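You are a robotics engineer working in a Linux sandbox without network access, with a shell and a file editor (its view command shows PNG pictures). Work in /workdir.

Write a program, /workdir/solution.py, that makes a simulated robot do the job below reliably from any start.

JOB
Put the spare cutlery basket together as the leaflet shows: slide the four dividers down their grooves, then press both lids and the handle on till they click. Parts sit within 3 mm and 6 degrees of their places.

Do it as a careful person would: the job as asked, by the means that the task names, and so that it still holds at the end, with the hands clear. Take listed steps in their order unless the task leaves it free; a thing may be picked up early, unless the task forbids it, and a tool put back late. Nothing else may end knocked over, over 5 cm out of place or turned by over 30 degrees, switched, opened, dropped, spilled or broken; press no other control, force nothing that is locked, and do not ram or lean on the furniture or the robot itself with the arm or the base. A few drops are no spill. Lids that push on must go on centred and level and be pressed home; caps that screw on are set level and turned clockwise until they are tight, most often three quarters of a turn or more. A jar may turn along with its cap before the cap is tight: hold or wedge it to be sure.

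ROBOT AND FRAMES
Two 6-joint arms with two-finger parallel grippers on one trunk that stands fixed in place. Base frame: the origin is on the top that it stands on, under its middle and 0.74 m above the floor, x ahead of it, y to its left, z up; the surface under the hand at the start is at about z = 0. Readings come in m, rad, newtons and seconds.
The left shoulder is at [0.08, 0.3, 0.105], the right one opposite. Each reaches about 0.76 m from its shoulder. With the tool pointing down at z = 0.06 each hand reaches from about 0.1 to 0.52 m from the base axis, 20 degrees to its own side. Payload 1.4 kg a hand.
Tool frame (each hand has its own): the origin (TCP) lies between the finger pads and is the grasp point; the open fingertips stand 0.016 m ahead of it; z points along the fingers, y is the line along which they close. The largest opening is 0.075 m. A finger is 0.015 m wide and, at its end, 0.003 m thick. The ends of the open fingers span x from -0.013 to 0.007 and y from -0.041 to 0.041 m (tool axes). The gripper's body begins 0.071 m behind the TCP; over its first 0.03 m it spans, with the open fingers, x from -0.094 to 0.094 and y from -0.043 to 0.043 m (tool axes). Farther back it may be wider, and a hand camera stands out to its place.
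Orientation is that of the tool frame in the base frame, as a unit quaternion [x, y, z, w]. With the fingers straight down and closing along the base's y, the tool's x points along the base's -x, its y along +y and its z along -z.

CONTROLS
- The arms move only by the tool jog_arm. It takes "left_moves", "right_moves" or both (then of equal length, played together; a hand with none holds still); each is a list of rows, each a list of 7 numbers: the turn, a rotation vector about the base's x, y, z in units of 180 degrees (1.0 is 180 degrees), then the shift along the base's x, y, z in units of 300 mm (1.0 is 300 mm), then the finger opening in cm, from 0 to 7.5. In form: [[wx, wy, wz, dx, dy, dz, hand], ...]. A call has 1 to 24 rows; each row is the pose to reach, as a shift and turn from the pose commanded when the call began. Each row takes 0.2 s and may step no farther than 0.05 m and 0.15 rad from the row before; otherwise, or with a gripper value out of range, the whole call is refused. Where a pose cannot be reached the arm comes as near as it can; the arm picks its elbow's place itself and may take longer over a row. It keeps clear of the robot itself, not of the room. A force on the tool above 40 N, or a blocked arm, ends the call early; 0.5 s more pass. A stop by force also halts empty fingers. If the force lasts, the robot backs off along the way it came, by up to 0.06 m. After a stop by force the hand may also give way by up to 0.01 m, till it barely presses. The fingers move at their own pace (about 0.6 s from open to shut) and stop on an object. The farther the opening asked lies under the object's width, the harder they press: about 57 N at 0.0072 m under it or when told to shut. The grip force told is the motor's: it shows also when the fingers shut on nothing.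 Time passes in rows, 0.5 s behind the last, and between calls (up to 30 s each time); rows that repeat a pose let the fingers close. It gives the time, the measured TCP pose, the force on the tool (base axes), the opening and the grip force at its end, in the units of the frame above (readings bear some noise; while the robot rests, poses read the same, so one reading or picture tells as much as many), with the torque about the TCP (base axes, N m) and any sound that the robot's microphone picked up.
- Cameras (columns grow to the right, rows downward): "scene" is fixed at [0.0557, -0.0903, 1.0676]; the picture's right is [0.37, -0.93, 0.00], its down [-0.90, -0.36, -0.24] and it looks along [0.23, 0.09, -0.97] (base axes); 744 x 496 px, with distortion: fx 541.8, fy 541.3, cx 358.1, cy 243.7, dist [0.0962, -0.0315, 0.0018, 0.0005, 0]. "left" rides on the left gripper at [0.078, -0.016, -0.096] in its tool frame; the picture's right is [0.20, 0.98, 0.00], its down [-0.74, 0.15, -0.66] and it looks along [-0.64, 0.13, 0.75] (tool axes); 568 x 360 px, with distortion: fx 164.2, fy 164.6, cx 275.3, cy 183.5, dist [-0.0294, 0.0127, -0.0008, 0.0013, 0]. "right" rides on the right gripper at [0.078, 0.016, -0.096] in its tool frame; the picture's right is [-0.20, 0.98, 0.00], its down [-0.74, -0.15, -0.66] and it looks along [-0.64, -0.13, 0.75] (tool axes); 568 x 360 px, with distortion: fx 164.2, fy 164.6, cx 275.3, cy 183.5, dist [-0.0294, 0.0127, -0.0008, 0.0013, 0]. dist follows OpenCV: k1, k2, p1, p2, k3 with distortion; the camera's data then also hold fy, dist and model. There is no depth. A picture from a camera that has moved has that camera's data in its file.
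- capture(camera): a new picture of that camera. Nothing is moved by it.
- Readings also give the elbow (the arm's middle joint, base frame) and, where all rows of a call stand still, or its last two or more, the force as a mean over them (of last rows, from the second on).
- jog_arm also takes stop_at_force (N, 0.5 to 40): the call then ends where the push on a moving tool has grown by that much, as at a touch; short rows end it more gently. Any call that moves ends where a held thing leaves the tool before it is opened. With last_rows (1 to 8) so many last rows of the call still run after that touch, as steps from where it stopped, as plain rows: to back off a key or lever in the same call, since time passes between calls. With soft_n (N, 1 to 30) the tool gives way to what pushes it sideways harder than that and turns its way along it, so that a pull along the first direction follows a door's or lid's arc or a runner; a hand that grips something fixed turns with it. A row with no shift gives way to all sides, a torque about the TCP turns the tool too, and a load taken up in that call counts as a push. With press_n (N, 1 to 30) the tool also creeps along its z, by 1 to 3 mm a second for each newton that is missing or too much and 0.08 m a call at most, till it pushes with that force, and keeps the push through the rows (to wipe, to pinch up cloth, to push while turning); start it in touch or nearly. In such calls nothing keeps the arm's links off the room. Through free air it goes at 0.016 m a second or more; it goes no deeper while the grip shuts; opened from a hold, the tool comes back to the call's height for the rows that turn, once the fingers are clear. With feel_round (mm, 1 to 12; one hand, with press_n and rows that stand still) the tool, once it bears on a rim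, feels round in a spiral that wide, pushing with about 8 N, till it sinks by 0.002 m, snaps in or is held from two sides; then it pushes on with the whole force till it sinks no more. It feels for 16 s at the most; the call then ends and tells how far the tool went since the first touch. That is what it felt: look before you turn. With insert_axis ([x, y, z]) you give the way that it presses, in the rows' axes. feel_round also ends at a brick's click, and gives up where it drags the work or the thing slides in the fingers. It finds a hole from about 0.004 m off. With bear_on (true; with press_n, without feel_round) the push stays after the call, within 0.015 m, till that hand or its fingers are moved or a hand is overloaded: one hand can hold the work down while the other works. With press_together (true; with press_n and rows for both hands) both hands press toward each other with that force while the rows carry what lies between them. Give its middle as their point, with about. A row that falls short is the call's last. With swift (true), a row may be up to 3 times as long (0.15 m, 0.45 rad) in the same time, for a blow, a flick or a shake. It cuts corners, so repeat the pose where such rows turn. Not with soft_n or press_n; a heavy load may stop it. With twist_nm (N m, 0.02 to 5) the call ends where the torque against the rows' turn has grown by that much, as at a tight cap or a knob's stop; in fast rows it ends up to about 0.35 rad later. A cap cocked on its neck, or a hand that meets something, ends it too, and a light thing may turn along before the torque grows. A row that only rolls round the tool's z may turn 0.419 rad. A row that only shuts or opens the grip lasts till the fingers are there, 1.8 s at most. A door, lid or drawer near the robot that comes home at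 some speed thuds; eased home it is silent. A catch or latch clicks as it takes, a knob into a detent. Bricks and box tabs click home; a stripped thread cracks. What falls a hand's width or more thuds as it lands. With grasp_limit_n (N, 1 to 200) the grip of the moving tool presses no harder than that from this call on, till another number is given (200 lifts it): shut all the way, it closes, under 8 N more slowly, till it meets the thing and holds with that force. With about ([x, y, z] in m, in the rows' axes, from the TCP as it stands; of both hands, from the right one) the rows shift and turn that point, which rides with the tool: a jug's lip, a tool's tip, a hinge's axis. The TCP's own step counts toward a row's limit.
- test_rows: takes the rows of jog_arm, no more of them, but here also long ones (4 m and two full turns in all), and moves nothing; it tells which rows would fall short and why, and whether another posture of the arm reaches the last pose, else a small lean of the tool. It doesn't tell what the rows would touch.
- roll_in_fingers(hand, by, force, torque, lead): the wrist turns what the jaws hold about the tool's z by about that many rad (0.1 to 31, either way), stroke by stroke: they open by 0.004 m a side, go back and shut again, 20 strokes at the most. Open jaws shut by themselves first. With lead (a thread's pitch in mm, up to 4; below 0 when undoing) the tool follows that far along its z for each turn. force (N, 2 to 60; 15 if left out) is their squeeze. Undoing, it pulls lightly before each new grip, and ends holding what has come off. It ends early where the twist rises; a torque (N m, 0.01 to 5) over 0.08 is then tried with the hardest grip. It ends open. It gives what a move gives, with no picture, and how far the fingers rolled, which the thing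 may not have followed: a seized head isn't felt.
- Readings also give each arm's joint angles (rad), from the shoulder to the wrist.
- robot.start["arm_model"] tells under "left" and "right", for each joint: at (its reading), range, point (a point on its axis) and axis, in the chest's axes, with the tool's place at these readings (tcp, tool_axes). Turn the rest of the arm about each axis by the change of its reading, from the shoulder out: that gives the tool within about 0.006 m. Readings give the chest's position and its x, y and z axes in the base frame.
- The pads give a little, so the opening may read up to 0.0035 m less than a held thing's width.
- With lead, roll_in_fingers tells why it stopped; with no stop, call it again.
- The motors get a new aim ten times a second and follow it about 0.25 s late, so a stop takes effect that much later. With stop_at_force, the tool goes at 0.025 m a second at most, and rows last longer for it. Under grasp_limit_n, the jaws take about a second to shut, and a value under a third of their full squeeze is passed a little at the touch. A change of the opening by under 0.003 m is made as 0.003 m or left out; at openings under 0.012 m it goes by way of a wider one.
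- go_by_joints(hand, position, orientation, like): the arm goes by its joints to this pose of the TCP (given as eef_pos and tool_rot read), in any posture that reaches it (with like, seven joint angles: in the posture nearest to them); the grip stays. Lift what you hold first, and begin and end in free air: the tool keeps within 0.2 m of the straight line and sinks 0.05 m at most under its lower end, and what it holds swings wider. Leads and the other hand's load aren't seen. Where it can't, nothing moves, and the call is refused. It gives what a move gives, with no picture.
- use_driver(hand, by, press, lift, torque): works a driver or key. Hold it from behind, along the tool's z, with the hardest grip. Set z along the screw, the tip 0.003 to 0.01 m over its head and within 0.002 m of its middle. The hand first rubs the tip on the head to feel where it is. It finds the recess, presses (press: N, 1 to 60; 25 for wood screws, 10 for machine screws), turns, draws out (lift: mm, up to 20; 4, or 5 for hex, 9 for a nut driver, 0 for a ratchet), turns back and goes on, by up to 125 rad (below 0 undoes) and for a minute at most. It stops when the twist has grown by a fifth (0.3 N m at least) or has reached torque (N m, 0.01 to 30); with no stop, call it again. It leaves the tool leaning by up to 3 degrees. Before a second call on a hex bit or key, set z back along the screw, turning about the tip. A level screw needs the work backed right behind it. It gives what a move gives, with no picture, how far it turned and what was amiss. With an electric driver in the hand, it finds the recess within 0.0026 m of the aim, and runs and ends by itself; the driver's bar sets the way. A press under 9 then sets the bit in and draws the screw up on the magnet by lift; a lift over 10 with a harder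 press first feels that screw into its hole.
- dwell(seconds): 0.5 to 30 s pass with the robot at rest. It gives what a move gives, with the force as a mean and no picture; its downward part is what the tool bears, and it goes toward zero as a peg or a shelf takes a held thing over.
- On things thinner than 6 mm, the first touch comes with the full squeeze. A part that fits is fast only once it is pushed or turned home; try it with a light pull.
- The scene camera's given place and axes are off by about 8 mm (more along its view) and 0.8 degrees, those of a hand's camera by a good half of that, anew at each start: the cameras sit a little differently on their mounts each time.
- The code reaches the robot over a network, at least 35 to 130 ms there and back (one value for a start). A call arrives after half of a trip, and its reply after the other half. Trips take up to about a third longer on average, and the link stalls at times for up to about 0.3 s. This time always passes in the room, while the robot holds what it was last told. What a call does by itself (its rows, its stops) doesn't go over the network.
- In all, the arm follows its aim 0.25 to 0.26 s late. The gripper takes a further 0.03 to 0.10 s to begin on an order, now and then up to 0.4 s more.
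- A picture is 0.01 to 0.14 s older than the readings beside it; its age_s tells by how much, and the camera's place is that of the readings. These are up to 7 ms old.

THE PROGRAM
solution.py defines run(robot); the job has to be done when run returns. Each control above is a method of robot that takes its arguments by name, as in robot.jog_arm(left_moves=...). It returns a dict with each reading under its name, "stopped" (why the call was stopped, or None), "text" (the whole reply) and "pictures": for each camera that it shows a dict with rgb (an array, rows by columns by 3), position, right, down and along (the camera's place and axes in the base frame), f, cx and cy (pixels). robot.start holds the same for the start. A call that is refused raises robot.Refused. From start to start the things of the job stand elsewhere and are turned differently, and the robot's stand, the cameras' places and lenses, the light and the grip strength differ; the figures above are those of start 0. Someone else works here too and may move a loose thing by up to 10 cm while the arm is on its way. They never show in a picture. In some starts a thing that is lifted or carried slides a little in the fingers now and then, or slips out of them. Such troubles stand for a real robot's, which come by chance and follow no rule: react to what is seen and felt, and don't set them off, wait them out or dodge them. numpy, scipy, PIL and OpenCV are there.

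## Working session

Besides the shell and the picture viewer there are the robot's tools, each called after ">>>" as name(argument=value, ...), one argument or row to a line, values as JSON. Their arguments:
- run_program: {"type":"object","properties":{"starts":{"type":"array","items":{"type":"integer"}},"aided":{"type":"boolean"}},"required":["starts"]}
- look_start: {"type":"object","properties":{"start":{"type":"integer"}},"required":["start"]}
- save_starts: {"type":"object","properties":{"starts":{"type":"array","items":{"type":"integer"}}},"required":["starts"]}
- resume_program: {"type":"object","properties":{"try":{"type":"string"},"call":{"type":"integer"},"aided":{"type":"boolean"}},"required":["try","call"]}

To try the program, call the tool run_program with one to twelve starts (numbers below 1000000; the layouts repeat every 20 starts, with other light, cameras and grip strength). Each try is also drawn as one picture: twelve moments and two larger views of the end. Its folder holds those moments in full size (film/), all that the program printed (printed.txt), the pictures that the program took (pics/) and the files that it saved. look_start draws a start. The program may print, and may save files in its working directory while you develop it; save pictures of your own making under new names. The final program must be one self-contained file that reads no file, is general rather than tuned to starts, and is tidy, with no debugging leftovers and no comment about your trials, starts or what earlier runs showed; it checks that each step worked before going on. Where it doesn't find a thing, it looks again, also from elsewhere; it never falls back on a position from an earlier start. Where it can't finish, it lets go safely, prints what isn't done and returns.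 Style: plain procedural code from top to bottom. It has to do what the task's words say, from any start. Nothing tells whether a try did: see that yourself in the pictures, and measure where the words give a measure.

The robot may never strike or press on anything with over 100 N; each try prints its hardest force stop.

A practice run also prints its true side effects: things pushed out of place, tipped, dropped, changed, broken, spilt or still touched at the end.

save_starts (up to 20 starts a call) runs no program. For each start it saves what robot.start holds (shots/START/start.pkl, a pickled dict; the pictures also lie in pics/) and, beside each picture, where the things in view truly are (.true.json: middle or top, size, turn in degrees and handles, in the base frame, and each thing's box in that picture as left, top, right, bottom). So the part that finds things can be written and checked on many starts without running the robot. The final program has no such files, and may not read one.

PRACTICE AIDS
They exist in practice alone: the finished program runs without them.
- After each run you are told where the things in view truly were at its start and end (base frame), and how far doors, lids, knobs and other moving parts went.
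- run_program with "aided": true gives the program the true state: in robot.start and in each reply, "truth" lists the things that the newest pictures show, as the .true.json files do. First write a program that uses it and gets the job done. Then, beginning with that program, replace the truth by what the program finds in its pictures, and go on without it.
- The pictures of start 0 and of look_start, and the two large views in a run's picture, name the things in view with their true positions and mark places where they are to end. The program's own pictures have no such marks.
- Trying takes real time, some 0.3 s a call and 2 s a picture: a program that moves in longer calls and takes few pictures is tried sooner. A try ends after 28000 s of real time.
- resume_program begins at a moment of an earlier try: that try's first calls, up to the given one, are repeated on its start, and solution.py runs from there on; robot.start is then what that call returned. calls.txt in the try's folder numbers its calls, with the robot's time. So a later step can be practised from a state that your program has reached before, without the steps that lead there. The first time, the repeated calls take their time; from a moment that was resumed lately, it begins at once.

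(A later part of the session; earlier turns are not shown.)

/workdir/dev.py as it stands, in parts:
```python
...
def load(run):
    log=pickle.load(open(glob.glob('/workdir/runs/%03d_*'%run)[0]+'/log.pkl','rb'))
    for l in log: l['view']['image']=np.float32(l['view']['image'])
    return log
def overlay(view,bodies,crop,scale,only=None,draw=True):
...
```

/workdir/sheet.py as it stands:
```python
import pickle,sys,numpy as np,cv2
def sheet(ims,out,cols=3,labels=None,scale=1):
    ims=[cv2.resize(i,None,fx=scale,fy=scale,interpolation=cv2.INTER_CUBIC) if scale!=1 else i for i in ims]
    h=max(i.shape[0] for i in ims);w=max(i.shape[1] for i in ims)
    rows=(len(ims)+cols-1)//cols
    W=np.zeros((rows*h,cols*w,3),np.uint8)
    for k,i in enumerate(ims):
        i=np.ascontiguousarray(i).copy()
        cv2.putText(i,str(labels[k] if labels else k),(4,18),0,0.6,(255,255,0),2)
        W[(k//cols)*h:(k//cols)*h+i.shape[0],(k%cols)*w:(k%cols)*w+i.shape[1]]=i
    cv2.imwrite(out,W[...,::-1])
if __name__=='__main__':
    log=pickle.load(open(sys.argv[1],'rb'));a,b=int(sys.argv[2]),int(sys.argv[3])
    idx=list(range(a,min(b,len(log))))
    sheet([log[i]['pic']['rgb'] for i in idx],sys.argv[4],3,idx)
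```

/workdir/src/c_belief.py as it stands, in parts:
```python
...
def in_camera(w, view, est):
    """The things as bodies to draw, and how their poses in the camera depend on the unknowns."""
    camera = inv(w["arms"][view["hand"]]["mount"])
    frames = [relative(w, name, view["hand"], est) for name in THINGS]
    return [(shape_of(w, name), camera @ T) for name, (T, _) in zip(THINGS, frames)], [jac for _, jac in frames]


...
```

>>> run_program(
  starts=[512,513,514,515,516,517,518,519,522,525,528,529],
)

```text
start 512: the program ran to its end; ended at 676 s after 318 calls; force stops 0; side effects: none; picture: runs/023_start512/film.png
truly, at the start (base frame, m): basket divider middle [0.293, 0.135, 0.061], turned -90.0 degrees; basket divider middle [0.293, 0.19, 0.061], turned -90.0 degrees; basket divider middle [0.293, 0.245, 0.061], turned -90.0 degrees; basket divider middle [0.293, 0.3, 0.061], turned -90.0 degrees; grid lid middle [0.278, -0.345, 0.035], turned -90.0 degrees; grid lid middle [0.368, -0.345, 0.035], turned -90.0 degrees; bow handle middle [0.388, 0.175, 0.073], turned -90.0 degrees; basket kit board middle [0.313, -0.065, 0.022], turned -90.0 degrees; basket leaflet middle [0.598, -0.092, 0.133], turned -91.0 degrees; basket shell middle [0.243, -0.065, 0.067], turned -90.0 degrees
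truly, at the end (base frame, m): basket divider middle [0.215, -0.101, 0.065], turned -90.0 degrees; basket divider middle [0.271, -0.101, 0.065], turned -91.0 degrees; basket divider middle [0.215, -0.03, 0.065], turned -90.0 degrees; basket divider middle [0.269, -0.029, 0.065], turned -90.0 degrees; grid lid middle [0.215, -0.066, 0.118], turned -90.0 degrees; grid lid middle [0.27, -0.066, 0.118], turned -90.0 degrees; bow handle middle [0.242, -0.066, 0.141], turned -90.0 degrees; basket shell middle [0.242, -0.066, 0.067], turned -90.0 degrees; basket kit board middle [0.313, -0.065, 0.022], turned -90.0 degrees
CAUGHT handle [[1.9, -2.6, 27.6], [0.9, -2.7, 21.4]]
handle: it isn't seen to have gone in, so it is lifted again
real 2097 cpu 347

start 513: the program ran to its end; ended at 717 s after 330 calls; force stops 0; side effects: none; picture: runs/023_start513/film.png
truly, at the start (base frame, m): basket divider middle [0.343, 0.085, 0.061], turned -90.0 degrees; basket divider middle [0.343, 0.14, 0.061], turned -90.0 degrees; basket divider middle [0.343, 0.195, 0.061], turned -90.0 degrees; basket divider middle [0.343, 0.25, 0.061], turned -90.0 degrees; grid lid middle [0.328, -0.395, 0.035], turned -90.0 degrees; grid lid middle [0.418, -0.395, 0.035], turned -90.0 degrees; bow handle middle [0.438, 0.125, 0.073], turned -90.0 degrees; basket kit board middle [0.363, -0.115, 0.022], turned -90.0 degrees; basket shell middle [0.293, -0.115, 0.067], turned -90.0 degrees; basket leaflet middle [0.638, -0.105, 0.133], turned -89.0 degrees
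truly, at the end (base frame, m): basket divider middle [0.265, -0.151, 0.065], turned -90.0 degrees; basket divider middle [0.321, -0.15, 0.065], turned -90.0 degrees; basket divider middle [0.266, -0.078, 0.065], turned -90.0 degrees; basket divider middle [0.321, -0.078, 0.065], turned -90.0 degrees; grid lid middle [0.266, -0.114, 0.118], turned -90.0 degrees; grid lid middle [0.321, -0.115, 0.118], turned -90.0 degrees; bow handle middle [0.293, -0.115, 0.141], turned -90.0 degrees; basket shell middle [0.293, -0.115, 0.067], turned -90.0 degrees; basket kit board middle [0.363, -0.115, 0.022], turned -90.0 degrees
handle: it has shifted in the fingers
real 2249 cpu 380

start 514: the program ran to its end; ended at 598 s after 282 calls; force stops 0; side effects: none; picture: runs/023_start514/film.png
truly, at the start (base frame, m): basket divider middle [0.293, 0.185, 0.061], turned -90.0 degrees; basket divider middle [0.293, 0.24, 0.061], turned -90.0 degrees; basket divider middle [0.293, 0.295, 0.061], turned -90.0 degrees; basket divider middle [0.293, 0.35, 0.061], turned -90.0 degrees; grid lid middle [0.278, -0.295, 0.035], turned -90.0 degrees; grid lid middle [0.368, -0.295, 0.035], turned -90.0 degrees; bow handle middle [0.388, 0.225, 0.073], turned -90.0 degrees; basket kit board middle [0.313, -0.015, 0.022], turned -90.0 degrees; basket shell middle [0.243, -0.015, 0.067], turned -90.0 degrees; basket leaflet middle [0.596, 0.022, 0.133], turned -90.0 degrees
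truly, at the end (base frame, m): basket divider middle [0.215, -0.051, 0.065], turned -90.0 degrees; basket divider middle [0.27, -0.05, 0.065], turned -90.0 degrees; basket divider middle [0.215, 0.022, 0.065], turned -90.0 degrees; basket divider middle [0.269, 0.021, 0.065], turned -90.0 degrees; grid lid middle [0.215, -0.015, 0.118], turned -90.0 degrees; grid lid middle [0.27, -0.015, 0.118], turned -90.0 degrees; bow handle middle [0.243, -0.015, 0.141], turned -90.0 degrees; basket shell middle [0.243, -0.015, 0.067], turned -90.0 degrees; basket kit board middle [0.313, -0.015, 0.022], turned -90.0 degrees
real 1896 cpu 303

start 515: the program ran to its end; ended at 1026 s after 398 calls; force stops 0; side effects: none; picture: runs/023_start515/film.png
truly, at the start (base frame, m): basket divider middle [0.343, 0.135, 0.061], turned -90.0 degrees; basket divider middle [0.343, 0.19, 0.061], turned -90.0 degrees; basket divider middle [0.343, 0.245, 0.061], turned -90.0 degrees; basket divider middle [0.343, 0.3, 0.061], turned -90.0 degrees; grid lid middle [0.328, -0.345, 0.035], turned -90.0 degrees; grid lid middle [0.418, -0.345, 0.035], turned -90.0 degrees; bow handle middle [0.438, 0.175, 0.073], turned -90.0 degrees; basket shell middle [0.293, -0.065, 0.067], turned -90.0 degrees; basket kit board middle [0.363, -0.065, 0.022], turned -90.0 degrees; basket leaflet middle [0.641, -0.035, 0.133], turned -89.0 degrees
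truly, at the end (base frame, m): basket divider middle [0.265, -0.1, 0.065], turned -90.0 degrees; basket divider middle [0.32, -0.1, 0.065], turned -90.0 degrees; basket divider middle [0.266, -0.029, 0.065], turned -90.0 degrees; basket divider middle [0.32, -0.029, 0.065], turned -90.0 degrees; grid lid middle [0.265, -0.064, 0.118], turned -90.0 degrees; grid lid middle [0.32, -0.065, 0.118], turned -90.0 degrees; bow handle middle [0.293, -0.064, 0.141], turned -90.0 degrees; basket shell middle [0.293, -0.064, 0.067], turned -90.0 degrees; basket kit board middle [0.363, -0.065, 0.022], turned -90.0 degrees
CAUGHT lid 2 [[0.7, 0.7, 3.1], [2.2, 0.7, 6.6]]
lid 2: it isn't seen to have gone in, so it is lifted again
real 2847 cpu 646

start 516: the program ran to its end; ended at 665 s after 294 calls; force stops 0; side effects: none; picture: runs/023_start516/film.png
truly, at the start (base frame, m): basket divider middle [0.293, 0.135, 0.061], turned -90.0 degrees; basket divider middle [0.293, 0.19, 0.061], turned -90.0 degrees; basket divider middle [0.293, 0.245, 0.061], turned -90.0 degrees; basket divider middle [0.293, 0.3, 0.061], turned -90.0 degrees; grid lid middle [0.278, -0.345, 0.035], turned -90.0 degrees; grid lid middle [0.368, -0.345, 0.035], turned -90.0 degrees; bow handle middle [0.388, 0.175, 0.073], turned -90.0 degrees; basket kit board middle [0.313, -0.065, 0.022], turned -90.0 degrees; basket shell middle [0.243, -0.065, 0.067], turned -90.0 degrees; basket leaflet middle [0.588, -0.065, 0.133], turned -90.0 degrees
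truly, at the end (base frame, m): basket divider middle [0.214, -0.1, 0.065], turned -90.0 degrees; basket divider middle [0.27, -0.101, 0.065], turned -90.0 degrees; basket divider middle [0.215, -0.028, 0.065], turned -90.0 degrees; basket divider middle [0.27, -0.029, 0.065], turned -90.0 degrees; grid lid middle [0.215, -0.064, 0.118], turned -90.0 degrees; grid lid middle [0.27, -0.065, 0.118], turned -90.0 degrees; bow handle middle [0.243, -0.065, 0.141], turned -90.0 degrees; basket shell middle [0.243, -0.065, 0.067], turned -90.0 degrees; basket kit board middle [0.313, -0.065, 0.022], turned -90.0 degrees
real 2183 cpu 353

start 517: the program ran to its end; ended at 568 s after 279 calls; force stops 0; side effects: none; picture: runs/023_start517/film.png
truly, at the start (base frame, m): basket divider middle [0.343, 0.235, 0.061], turned -90.0 degrees; basket divider middle [0.343, 0.29, 0.061], turned -90.0 degrees; basket divider middle [0.343, 0.345, 0.061], turned -90.0 degrees; basket divider middle [0.343, 0.4, 0.061], turned -90.0 degrees; grid lid middle [0.328, -0.245, 0.035], turned -90.0 degrees; grid lid middle [0.418, -0.245, 0.035], turned -90.0 degrees; bow handle middle [0.445, 0.275, 0.073], turned -90.0 degrees; basket kit board middle [0.363, 0.035, 0.022], turned -90.0 degrees; basket shell middle [0.293, 0.035, 0.067], turned -90.0 degrees; basket leaflet middle [0.641, 0.059, 0.133], turned -89.0 degrees
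truly, at the end (base frame, m): basket divider middle [0.264, 0.0, 0.065], turned -90.0 degrees; basket divider middle [0.32, 0.0, 0.065], turned -90.0 degrees; basket divider middle [0.265, 0.072, 0.065], turned -90.0 degrees; basket divider middle [0.319, 0.072, 0.065], turned -90.0 degrees; grid lid middle [0.265, 0.036, 0.118], turned -90.0 degrees; grid lid middle [0.32, 0.036, 0.118], turned -90.0 degrees; bow handle middle [0.292, 0.036, 0.141], turned -90.0 degrees; basket shell middle [0.292, 0.036, 0.067], turned -90.0 degrees; basket kit board middle [0.363, 0.035, 0.022], turned -90.0 degrees
handle: it has shifted in the fingers
handle: it has shifted in the fingers
real 1733 cpu 276

start 518: the program ran to its end; ended at 764 s after 338 calls; force stops 0; side effects: none; picture: runs/023_start518/film.png
truly, at the start (base frame, m): basket divider middle [0.343, 0.135, 0.061], turned -90.0 degrees; basket divider middle [0.343, 0.19, 0.061], turned -90.0 degrees; basket divider middle [0.343, 0.245, 0.061], turned -90.0 degrees; basket divider middle [0.343, 0.3, 0.061], turned -90.0 degrees; grid lid middle [0.328, -0.345, 0.035], turned -90.0 degrees; grid lid middle [0.418, -0.345, 0.035], turned -90.0 degrees; bow handle middle [0.438, 0.175, 0.073], turned -90.0 degrees; basket kit board middle [0.363, -0.065, 0.022], turned -90.0 degrees; basket shell middle [0.293, -0.065, 0.067], turned -90.0 degrees; basket leaflet middle [0.638, -0.065, 0.133], turned -90.0 degrees
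truly, at the end (base frame, m): basket divider middle [0.266, -0.1, 0.065], turned -90.0 degrees; basket divider middle [0.32, -0.101, 0.065], turned -90.0 degrees; basket divider middle [0.266, -0.029, 0.065], turned -90.0 degrees; basket divider middle [0.321, -0.029, 0.065], turned -90.0 degrees; grid lid middle [0.266, -0.065, 0.118], turned -90.0 degrees; grid lid middle [0.321, -0.065, 0.118], turned -91.0 degrees; bow handle middle [0.293, -0.065, 0.141], turned -91.0 degrees; basket shell middle [0.293, -0.065, 0.067], turned -90.0 degrees; basket kit board middle [0.363, -0.065, 0.022], turned -90.0 degrees
divider 2: it has shifted in the fingers
divider 4: it has shifted in the fingers
CAUGHT lid 2 [[0.8, 0.7, 3.6], [1.9, 0.6, 6.9]]
lid 2: it isn't seen to have gone in, so it is lifted again
handle: it has shifted in the fingers
real 2351 cpu 405

start 519: the program ran to its end; ended at 1090 s after 396 calls; force stops 0; side effects: none; picture: runs/023_start519/film.png
truly, at the start (base frame, m): basket divider middle [0.343, 0.135, 0.061], turned -90.0 degrees; basket divider middle [0.343, 0.19, 0.061], turned -90.0 degrees; basket divider middle [0.343, 0.245, 0.061], turned -90.0 degrees; basket divider middle [0.343, 0.3, 0.061], turned -90.0 degrees; grid lid middle [0.328, -0.345, 0.035], turned -90.0 degrees; grid lid middle [0.418, -0.345, 0.035], turned -90.0 degrees; bow handle middle [0.438, 0.175, 0.073], turned -90.0 degrees; basket shell middle [0.293, -0.065, 0.067], turned -90.0 degrees; basket kit board middle [0.363, -0.065, 0.022], turned -90.0 degrees; basket leaflet middle [0.638, -0.065, 0.133], turned -90.0 degrees
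truly, at the end (base frame, m): basket divider middle [0.265, -0.1, 0.065], turned -90.0 degrees; basket divider middle [0.32, -0.101, 0.065], turned -90.0 degrees; basket divider middle [0.265, -0.029, 0.065], turned -90.0 degrees; basket divider middle [0.321, -0.029, 0.065], turned -90.0 degrees; grid lid middle [0.265, -0.064, 0.118], turned -90.0 degrees; grid lid middle [0.32, -0.064, 0.118], turned -90.0 degrees; bow handle middle [0.293, -0.064, 0.141], turned -90.0 degrees; basket shell middle [0.293, -0.064, 0.067], turned -90.0 degrees; basket kit board middle [0.363, -0.065, 0.022], turned -90.0 degrees
divider 1: it has shifted in the fingers
divider 3: it has shifted in the fingers
divider 4: it has shifted in the fingers
CAUGHT lid 2 [[0.7, 0.1, 2.5], [1.3, 0.0, 7.1]]
lid 2: it isn't seen to have gone in, so it is lifted again
UNSEEN handle 0.5738835021471366
UNSEEN handle 0.5639284851573564
CAUGHT handle [[-0.7, -0.2, 26.3], [-0.2, -0.2, 26.5]]
handle: it isn't seen to have gone in, so it is lifted again
UNSEEN handle 0.6067589349696538
UNSEEN handle 0.5772901662476531
CAUGHT handle [[-1.1, -3.0, 27.2], [0.6, -3.0, 24.5]]
handle: it isn't seen to have gone in, so it is lifted again
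UNSEEN handle 0.6349038146537721
CAUGHT handle [[3.1, -0.5, 27.8], [3.3, -0.5, 25.8]]
handle: it isn't seen to have gone in, so it is lifted again
UNSEEN handle 0.6410564847611835
handle: it has shifted in the fingers
UNSEEN handle 0.640184110919717
CAUGHT handle [[-1.6, 2.4, 21.8], [-1.2, 2.4, 25.7]]
handle: it isn't seen to have gone in, so it is lifted again
UNSEEN handle 0.6429501160581358
UNSEEN handle 0.6357148570063055
CAUGHT handle [[1.5, 2.4, 22.1], [1.1, 2.4, 24.8]]
handle: it isn't seen to have gone in, so it is lifted again
UNSEEN handle 0.6426265102475328
CAUGHT handle [[2.9, 0.4, 23.9], [1.7, 0.4, 24.8]]
handle: it isn't seen to have gone in, so it is lifted again
handle: it wouldn't go in
FOUND handle 
real 2971 cpu 720

start 522: the program ran to its end; ended at 810 s after 375 calls; force stops 0; side effects: none; picture: runs/023_start522/film.png
truly, at the start (base frame, m): basket divider middle [0.343, 0.135, 0.061], turned -90.0 degrees; basket divider middle [0.343, 0.19, 0.061], turned -90.0 degrees; basket divider middle [0.343, 0.245, 0.061], turned -90.0 degrees; basket divider middle [0.343, 0.3, 0.061], turned -90.0 degrees; grid lid middle [0.328, -0.345, 0.035], turned -90.0 degrees; grid lid middle [0.418, -0.345, 0.035], turned -90.0 degrees; bow handle middle [0.438, 0.175, 0.073], turned -90.0 degrees; basket kit board middle [0.363, -0.065, 0.022], turned -90.0 degrees; basket shell middle [0.293, -0.065, 0.067], turned -90.0 degrees; basket leaflet middle [0.643, -0.152, 0.133], turned -89.0 degrees
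truly, at the end (base frame, m): basket divider middle [0.265, -0.1, 0.065], turned -90.0 degrees; basket divider middle [0.319, -0.1, 0.065], turned -90.0 degrees; basket divider middle [0.264, -0.028, 0.065], turned -90.0 degrees; basket divider middle [0.32, -0.029, 0.065], turned -90.0 degrees; grid lid middle [0.265, -0.064, 0.118], turned -90.0 degrees; grid lid middle [0.32, -0.064, 0.118], turned -90.0 degrees; bow handle middle [0.292, -0.064, 0.141], turned -90.0 degrees; basket shell middle [0.292, -0.064, 0.067], turned -90.0 degrees; basket kit board middle [0.363, -0.065, 0.022], turned -90.0 degrees; basket leaflet middle [0.643, -0.152, 0.133], turned -89.0 degrees
real 2444 cpu 433

start 525: the program ran to its end; ended at 785 s after 342 calls; force stops 0; side effects: none; picture: runs/023_start525/film.png
truly, at the start (base frame, m): basket divider middle [0.343, 0.235, 0.061], turned -90.0 degrees; basket divider middle [0.343, 0.29, 0.061], turned -90.0 degrees; basket divider middle [0.343, 0.345, 0.061], turned -90.0 degrees; basket divider middle [0.343, 0.4, 0.061], turned -90.0 degrees; grid lid middle [0.328, -0.245, 0.035], turned -90.0 degrees; grid lid middle [0.418, -0.245, 0.035], turned -90.0 degrees; bow handle middle [0.445, 0.275, 0.073], turned -90.0 degrees; basket shell middle [0.293, 0.035, 0.067], turned -90.0 degrees; basket kit board middle [0.363, 0.035, 0.022], turned -90.0 degrees; basket leaflet middle [0.641, 0.019, 0.133], turned -90.0 degrees
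truly, at the end (base frame, m): basket divider middle [0.265, -0.001, 0.065], turned -90.0 degrees; basket divider middle [0.32, -0.001, 0.065], turned -91.0 degrees; basket divider middle [0.266, 0.072, 0.065], turned -91.0 degrees; basket divider middle [0.321, 0.072, 0.065], turned -90.0 degrees; grid lid middle [0.266, 0.036, 0.118], turned -90.0 degrees; grid lid middle [0.321, 0.035, 0.118], turned -90.0 degrees; bow handle middle [0.293, 0.035, 0.141], turned -90.0 degrees; basket shell middle [0.293, 0.035, 0.067], turned -90.0 degrees; basket kit board middle [0.363, 0.035, 0.022], turned -90.0 degrees
CAUGHT divider 1 [[1.9, 0.8, 86.1], [1.9, 0.9, 86.8]]
divider 1: it isn't seen to have gone in, so it is lifted again
UNSEEN lid 2 0.11903953240793907
lid 2: it isn't where it was
FOUND lid 2 
handle: it has shifted in the fingers
real 2457 cpu 452

start 528: the program ran to its end; ended at 643 s after 306 calls; force stops 0; side effects: none; picture: runs/023_start528/film.png
truly, at the start (base frame, m): basket divider middle [0.343, 0.085, 0.061], turned -90.0 degrees; basket divider middle [0.343, 0.14, 0.061], turned -90.0 degrees; basket divider middle [0.343, 0.195, 0.061], turned -90.0 degrees; basket divider middle [0.343, 0.25, 0.061], turned -90.0 degrees; grid lid middle [0.328, -0.395, 0.035], turned -90.0 degrees; grid lid middle [0.418, -0.395, 0.035], turned -90.0 degrees; bow handle middle [0.438, 0.125, 0.073], turned -90.0 degrees; basket kit board middle [0.363, -0.115, 0.022], turned -90.0 degrees; basket shell middle [0.293, -0.115, 0.067], turned -90.0 degrees; basket leaflet middle [0.638, -0.115, 0.133], turned -90.0 degrees
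truly, at the end (base frame, m): basket divider middle [0.266, -0.15, 0.065], turned -90.0 degrees; basket divider middle [0.32, -0.151, 0.065], turned -90.0 degrees; basket divider middle [0.266, -0.078, 0.065], turned -90.0 degrees; basket divider middle [0.32, -0.079, 0.065], turned -90.0 degrees; grid lid middle [0.265, -0.115, 0.118], turned -90.0 degrees; grid lid middle [0.32, -0.115, 0.118], turned -91.0 degrees; bow handle middle [0.293, -0.115, 0.141], turned -90.0 degrees; basket shell middle [0.293, -0.115, 0.067], turned -90.0 degrees; basket kit board middle [0.363, -0.115, 0.022], turned -90.0 degrees
divider 2: it has shifted in the fingers
CAUGHT lid 1 [[0.6, 0.0, 1.8], [1.7, -0.0, 7.2]]
lid 1: it isn't seen to have gone in, so it is lifted again
CAUGHT lid 1 [[0.6, 0.3, 2.4], [1.7, 0.2, 7.1]]
lid 1: it isn't seen to have gone in, so it is lifted again
real 2018 cpu 322

start 529: the program ran to its end; ended at 774 s after 305 calls; force stops 0; side effects: none; picture: runs/023_start529/film.png
truly, at the start (base frame, m): basket divider middle [0.293, 0.085, 0.061], turned -90.0 degrees; basket divider middle [0.293, 0.14, 0.061], turned -90.0 degrees; basket divider middle [0.293, 0.195, 0.061], turned -90.0 degrees; basket divider middle [0.293, 0.25, 0.061], turned -90.0 degrees; grid lid middle [0.278, -0.395, 0.035], turned -90.0 degrees; grid lid middle [0.368, -0.395, 0.035], turned -90.0 degrees; bow handle middle [0.388, 0.125, 0.073], turned -90.0 degrees; basket kit board middle [0.313, -0.115, 0.022], turned -90.0 degrees; basket shell middle [0.243, -0.115, 0.067], turned -90.0 degrees; basket leaflet middle [0.595, -0.111, 0.133], turned -90.0 degrees
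truly, at the end (base frame, m): basket divider middle [0.215, -0.151, 0.065], turned -90.0 degrees; basket divider middle [0.27, -0.152, 0.065], turned -90.0 degrees; basket divider middle [0.215, -0.079, 0.065], turned -90.0 degrees; basket divider middle [0.271, -0.079, 0.065], turned -90.0 degrees; grid lid middle [0.215, -0.115, 0.118], turned -90.0 degrees; grid lid middle [0.27, -0.115, 0.118], turned -90.0 degrees; bow handle middle [0.243, -0.115, 0.141], turned -90.0 degrees; basket shell middle [0.243, -0.115, 0.067], turned -90.0 degrees; basket kit board middle [0.313, -0.115, 0.022], turned -90.0 degrees
divider 1: it has shifted in the fingers
divider 2: it has shifted in the fingers
handle: it has shifted in the fingers
real 2435 cpu 452
```

```bash
cd /workdir && awk '/handle hold/{f=1} f' runs/023_start519/log.txt | cut -c1-230 | head -90
```

```text
  handle hold left [0.0 40.0 93.0 109.8 109.8 -30.4] 31 18
  r #234 t534 [29.5 -0.9 141.9] F [0.2 0.2 -1.3] gap 30.0 
  r #235 t538 [-1.6 -310.0 179.2] F [-0.6 0.9 -1.2] gap 75.0 
  l #236 t539 [0.4 309.6 177.9] F [1.5 0.7 1.6] gap 74.7 
  l #237 t542 [143.9 281.1 142.4] F [-0.6 0.9 0.6] gap 44.4 
   tried 0.79 -> 0.81  look 81 l j [0.0 -1.0 -2.9] s:74 b:84 l1:80 l2:84 h:84
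  l #239 t546 [143.9 280.2 116.4] F [0.4 0.7 0.5] gap 44.4 
   tried 0.80 -> 0.78  look 82 l j [-0.1 -0.3 -0.0] s:71 b:83 l1:77 l2:85 h:77
   refit handle handle 0.77 -> 0.85/1270 [-1.5 -0.4 -0.5 -0.1 1.4 0.1]
  l #241 t550 [143.4 280.2 92.3] F [-0.8 -0.8 0.3] gap 44.4 
   tried 0.81 -> 0.80  look 83 l j [-0.5 0.1 0.6] s:74 b:84 l1:75 h:77
   refit handle handle 0.77 -> 0.76/1216 [0.6 0.9 -0.5 0.3 -0.3 0.1]
   refit handle handle 0.77 -> 0.76/1222 [0.6 0.8 -0.5 0.3 -0.3 0.1]
  l #243 t554 [144.2 280.9 88.9] F [2.3 -0.1 1.9] gap 44.4 
  l #244 t556 [144.1 280.9 88.9] F [2.5 -0.9 1.2] gap 18.0 
   tried 0.79 -> 0.79  look 84 l j [-1.0 -0.0 0.4] s:73 b:85 l1:71 l2:81 h:76 h[144.2 240.8 -1.1 -0.4 0.6 0.3] 
   refit handle handle 0.76 -> 0.77/1060 [0.5 0.5 -0.5 0.3 -0.2 0.1]
   refit handle handle 0.76 -> 0.77/1057 [0.5 0.6 -0.6 0.3 -0.2 0.1]
   refit handle handle 0.76 -> 0.77/1053 [0.4 0.9 -0.9 0.5 -0.1 0.1]
   refit handle handle 0.76 -> 0.77/1041 [0.1 1.3 -1.8 1.0 0.2 0.2]
  l #246 t563 h[143.1 239.9 30.3 -0.3 0.6 0.3] F [-4.2 -0.2 -1.6] gap 18.0 
   tried 0.73 0.75 0.38 0.45 -> 0.79  look 85 l j [1.5 0.9 -0.5] s:71 b:84 l1:77 l2:86 h:81 h[145.0 241.5 30.1 -0.4 0.6 0.5] 
   refit handle handle 0.81 -> 0.83/1053 [0.5 0.2 -0.3 0.2 -0.2 0.1]
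   refit handle handle 0.81 -> 0.83/1052 [0.4 0.2 -0.3 0.2 -0.2 0.1]
   refit handle handle 0.81 -> 0.75/1093 [2.0 -1.1 -0.3 -0.8 -0.2 0.9]
   refit handle handle 0.81 -> 0.83/1054 [0.5 0.2 -0.3 0.2 -0.2 0.1]
  l #248 t574 h[75.3 120.3 115.0 -1.5 -1.5 1.6] F [1.2 0.7 -0.7] gap 18.0 
   tried 0.79 -> 0.86  look 86 l j [-0.4 0.2 -0.7] s:85 b:77 l1:92 l2:90 h:74 h[76.6 119.1 116.0 -1.9 -1.9 1.1] 
   refit handle handle 0.74 -> 0.73/1073 [0.3 -0.2 -0.2 0.0 -0.1 0.1]
   refit handle handle 0.74 -> 0.74/1066 [0.3 -0.1 0.1 0.0 -0.1 0.1]
   refit handle handle 0.74 -> 0.75/1053 [0.4 0.2 -0.1 0.1 -0.1 0.2]
   refit handle handle 0.74 -> 0.74/1049 [0.3 0.2 -0.0 0.1 -0.1 0.2]
  l #250 t583 h[-2.1 2.4 115.6 0.5 0.2 0.1] F [-4.5 5.6 -6.9] gap 18.0 
   tried 0.79 -> 0.83  look 87 l j [-0.0 0.4 1.7] s:84 b:72 d2:75 l1:89 l2:82 h:67 h[-0.0 1.8 114.8 0.6 -0.2 0.2] 
   refit handle handle 0.67 -> 0.63/1056 [1.2 -1.2 0.2 -0.1 -0.7 0.1]
   refit handle handle 0.67 -> 0.60/1022 [1.6 -1.5 0.5 -0.1 -0.9 0.1]
   refit handle handle 0.67 -> 0.65/1035 [1.2 0.4 -1.7 1.0 -0.4 0.3]
   refit handle handle 0.67 -> 0.60/1073 [-0.1 -2.7 2.3 -1.5 -0.4 -0.4]
  r #252 t592 [-1.9 -309.7 180.3] F [1.3 -0.2 0.4] gap 75.0 
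  r #253 t594 [-56.4 -124.2 143.1] F [0.8 -0.7 1.9] gap 0.0 
  r #254 t595 [-55.8 -124.2 140.9] F [1.3 0.1 1.5] gap 0.0 
  l #255 t597 h[-0.3 1.9 96.3 1.0 0.3 0.3] F [2.6 -2.7 1.2] gap 18.0 
   tried 0.81 -> 0.82  look 88 l j [-0.6 -1.1 0.6] s:83 b:77 d2:72 l1:86 l2:83 h:57 h[-0.1 0.1 96.6 0.4 0.2 0.3] 
   refit handle handle 0.57 -> 0.65/1070 [2.4 -1.3 -1.6 1.1 -1.0 0.4]
   refit handle handle 0.57 -> 0.56/1071 [1.2 -1.3 0.3 -0.1 -0.6 0.2]
   refit handle handle 0.57 -> 0.59/1093 [3.0 -3.9 1.8 -2.7 -0.4 1.2]
   refit handle handle 0.57 -> 0.51/1074 [0.7 -1.9 2.0 -1.1 -0.5 0.0]
UNSEEN handle 0.5738835021471366
   tried 0.71 0.79 -> 0.78  look 89 r j [0.5 -0.3 -0.5] s:80 b:70 l1:79 l2:85 h:74 h[-1.1 0.8 96.8 0.7 0.4 0.0] 
   refit handle left 0.74 -> 0.76/722 [-0.1 0.1 -0.1 0.1 0.1 -0.0]
   refit handle left 0.74 -> 0.79/719 [-0.1 0.1 -0.1 0.1 0.1 -0.0]
  l #258 t609 h[-0.9 0.2 93.8 0.3 0.1 0.0] F [1.2 -1.9 0.8] gap 18.0 
   tried 0.82 -> 0.81  look 90 l j [-0.5 -0.2 0.2] s:82 b:75 d2:72 l1:85 l2:83 h:56 h[0.5 -0.7 94.2 -0.1 -0.1 0.2] 
   refit handle handle 0.56 -> 0.60/1078 [2.4 -1.2 1.2 -1.3 -0.9 0.5]
   refit handle handle 0.56 -> 0.59/1085 [2.7 -1.3 1.0 -1.2 -0.9 0.7]
   refit handle handle 0.56 -> 0.60/1078 [1.5 1.5 -3.8 2.5 -0.2 0.5]
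   refit handle handle 0.56 -> 0.56/1108 [0.4 0.3 0.3 0.2 -0.0 0.3]
UNSEEN handle 0.5639284851573564
   tried 0.80 -> 0.79  look 91 r j [-0.1 0.1 0.1] s:81 b:72 l1:79 l2:85 h:77 h[-0.5 -0.2 94.4 0.0 0.1 -0.1] 
   refit handle left 0.77 -> 0.77/720 [-0.1 0.1 -0.0 0.1 0.1 -0.0]
   refit handle left 0.77 -> 0.78/723 [-0.1 0.1 -0.0 0.1 0.1 -0.0]
CAUGHT handle [[-0.7, -0.2, 26.3], [-0.2, -0.2, 26.5]]
handle: it isn't seen to have gone in, so it is lifted again
  l #261 t620 h[-1.6 0.7 95.3 0.4 0.2 0.0] F [-1.7 1.4 -2.1] gap 18.0 
  l #262 t621 h[-1.3 1.0 99.7 0.3 0.3 -0.0] F [-2.6 1.7 -3.3] gap 18.0 
   tried 0.83 -> 0.83  look 92 l j [0.1 0.3 0.0] s:83 b:75 d2:72 l1:87 l2:83 h:61 h[0.5 0.7 100.2 -0.2 0.4 0.4] 
   refit handle handle 0.61 -> 0.57/1064 [2.9 -2.6 0.3 -1.5 -0.7 0.9]
   refit handle handle 0.61 -> 0.56/1085 [1.5 -1.0 1.0 -0.9 -0.8 0.0]
   refit handle handle 0.61 -> 0.55/1079 [1.8 0.4 -1.7 1.0 -0.6 0.4]
   refit handle handle 0.61 -> 0.61/1136 [0.2 2.3 -3.1 2.0 0.1 0.1]
UNSEEN handle 0.6067589349696538
   tried 0.80 -> 0.79  look 93 r j [-0.0 0.0 0.0] s:81 b:72 l1:81 l2:86 h:75 h[-0.3 1.2 100.3 0.1 0.6 0.2] 
   refit handle left 0.75 -> 0.85/684 [-0.1 0.1 -0.1 0.1 0.1 -0.0]
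  l #265 t631 h[-0.0 -2.8 94.9 -0.2 0.0 -0.3] F [1.9 -2.5 1.4] gap 18.0 
   tried 0.70 0.82 -> 0.82  look 94 l j [2.6 1.8 0.1] s:82 b:68 d2:78 l1:87 l2:82 h:58 h[4.0 -1.4 93.9 -1.0 -0.2 0.7] 
   refit handle handle 0.58 -> 0.57/1082 [1.8 -0.4 0.7 -1.0 -0.6 0.4]
   refit handle handle 0.58 -> 0.60/1081 [1.6 -1.1 -0.0 0.1 -0.8 0.2]
   refit handle handle 0.58 -> 0.63/1062 [2.3 -0.2 -2.7 1.7 -0.7 0.5]
   refit handle handle 0.58 -> 0.59/1105 [3.1 -2.1 0.0 -1.2 -0.7 1.0]
UNSEEN handle 0.5772901662476531
   tried 0.80 -> 0.79  look 95 r j [0.0 -0.0 0.0] s:81 b:73 l1:81 l2:89 h:78 h[3.1 -0.8 93.8 -0.8 0.0 0.5] 
   refit handle left 0.78 -> 0.83/734 [-0.1 0.0 -0.1 0.1 0.1 -0.0]
   refit handle left 0.78 -> 0.85/728 [-0.1 0.0 -0.1 0.1 0.1 -0.0]
CAUGHT handle [[-1.1, -3.0, 27.2], [0.6, -3.0, 24.5]]
handle: it isn't seen to have gone in, so it is lifted again
  l #268 t642 h[-1.6 -2.6 96.6 -0.6 0.3 -0.4] F [-1.8 1.8 -2.7] gap 18.0 
  l #269 t643 h[-0.5 0.2 100.4 0.1 0.2 -0.1] F [-0.2 0.2 -0.3] gap 18.0 
   tried 0.59 0.80 -> 0.82  look 96 l j [2.6 3.3 -1.1] s:83 b:70 d2:75 l1:87 l2:80 h:66 h[4.9 2.7 100.9 -0.2 -0.1 1.1] 
   refit handle handle 0.66 -> 0.68/1085 [1.7 -0.8 -0.5 0.3 -0.8 0.2]
   refit handle handle 0.66 -> 0.67/1083 [1.7 -0.7 -0.3 0.1 -0.7 0.3]
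```

```bash
cd /workdir && cat dev.py; cat ov2.py | head -40
```

```text
import os; os.environ['OMP_NUM_THREADS']='1';os.environ['OPENBLAS_NUM_THREADS']='1'
for f in 'a_shapes b_see c_belief d_move'.split(): exec(open(f'/workdir/src/{f}.py').read())
import pickle,time,copy,glob,sys
from sheet import sheet
np.set_printoptions(precision=2,suppress=True,linewidth=220)
def six(d): return np.r_[d[:3]*1e3,d[3:]/DEG]
def six_of(T): return np.r_[T[:3,3]*1e3,rotvec(T[:3,:3])/DEG]
def load(run):
    log=pickle.load(open(glob.glob('/workdir/runs/%03d_*'%run)[0]+'/log.pkl','rb'))
    for l in log: l['view']['image']=np.float32(l['view']['image'])
    return log
def overlay(view,bodies,crop,scale,only=None,draw=True):
    x0,y0,x1,y1=crop
    im=cv2.resize(np.uint8(255*(view['image'][y0:y1,x0:x1]/255.)**.7),None,fx=scale,fy=scale,interpolation=cv2.INTER_CUBIC)
    if draw:
        lab,d,own=render(*ray_grid(view,(x0,y0,x1-x0,y1-y0),1,scale),bodies)
        lab=lab.astype(int)+100*(own+1)
        if only is not None: lab=np.where(np.isin(own,only),lab,0)
        e=np.zeros(lab.shape,bool); e[:-1]|=lab[:-1]!=lab[1:]; e[:,:-1]|=lab[:,:-1]!=lab[:,1:]
        im[e]=(im[e]*.35+np.array([255,0,0])*.65)
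    return im
def fit_alone(view,bodies,n,levels=(2,2,1,1,1,1),prior=(3,3)):
    bodies=list(bodies); P=np.linalg.inv(spread(*prior))
    for s in levels:
        f=compare(view,bodies,[n],s)
        if n not in f: return bodies,0
        H,g,q,a=f[n]; bodies[n]=(bodies[n][0],nudge(bodies[n][1],np.linalg.solve(.05*H+P,.05*1.3*g)))
    return bodies,q
def fmt(v): return '['+' '.join('%.1f'%x for x in v)+']'
exec(open('dev.py').read())
# usage: ov2.py rundir ids out [cols] : whole logged looks with the belief drawn over them
log=pickle.load(open(glob.glob('runs/'+sys.argv[1])[0]+'/log.pkl','rb')); ims=[]
ids=eval('np.r_['+sys.argv[2]+']')
for i in ids:
    l=log[i]; l['view']['image']=np.float32(l['view']['image']); w=l.get('after',l['w']); b,_=in_camera(w,l['view'],w['est'])
    im=overlay(l['view'],b,(0,0,568,360),1,None,len(sys.argv)<6); cv2.putText(im,str(i),(5,20),0,.7,(255,255,0),2); ims.append(im)
cols=int(sys.argv[4]) if len(sys.argv)>4 else 2
ims+=[ims[0]*0]*(-len(ims)%cols)
cv2.imwrite(sys.argv[3],np.vstack([np.hstack(ims[k:k+cols]) for k in range(0,len(ims),cols)])[...,::-1])
```

```bash
cd /workdir && cat > ov3.py <<'EOF'
exec(open('dev.py').read())
# usage: ov3.py rundir ids out crop scale : crops without and with the belief drawn
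log=pickle.load(open(glob.glob('runs/'+sys.argv[1])[0]+'/log.pkl','rb')); rows=[]
for i in eval('np.r_['+sys.argv[2]+']'):
    l=log[i]; l['view']['image']=np.float32(l['view']['image']); w=l.get('after',l['w']); b,_=in_camera(w,l['view'],w['est'])
    rows.append(np.hstack([overlay(l['view'],b,eval(sys.argv[4]),int(sys.argv[5]),[8],d) for d in (False,True)]))
cv2.imwrite(sys.argv[3],np.vstack(rows)[...,::-1])
EOF
python ov3.py 023_start519 84,90 v/a.png 150,40,420,330 2
```

```text
(no output)
```

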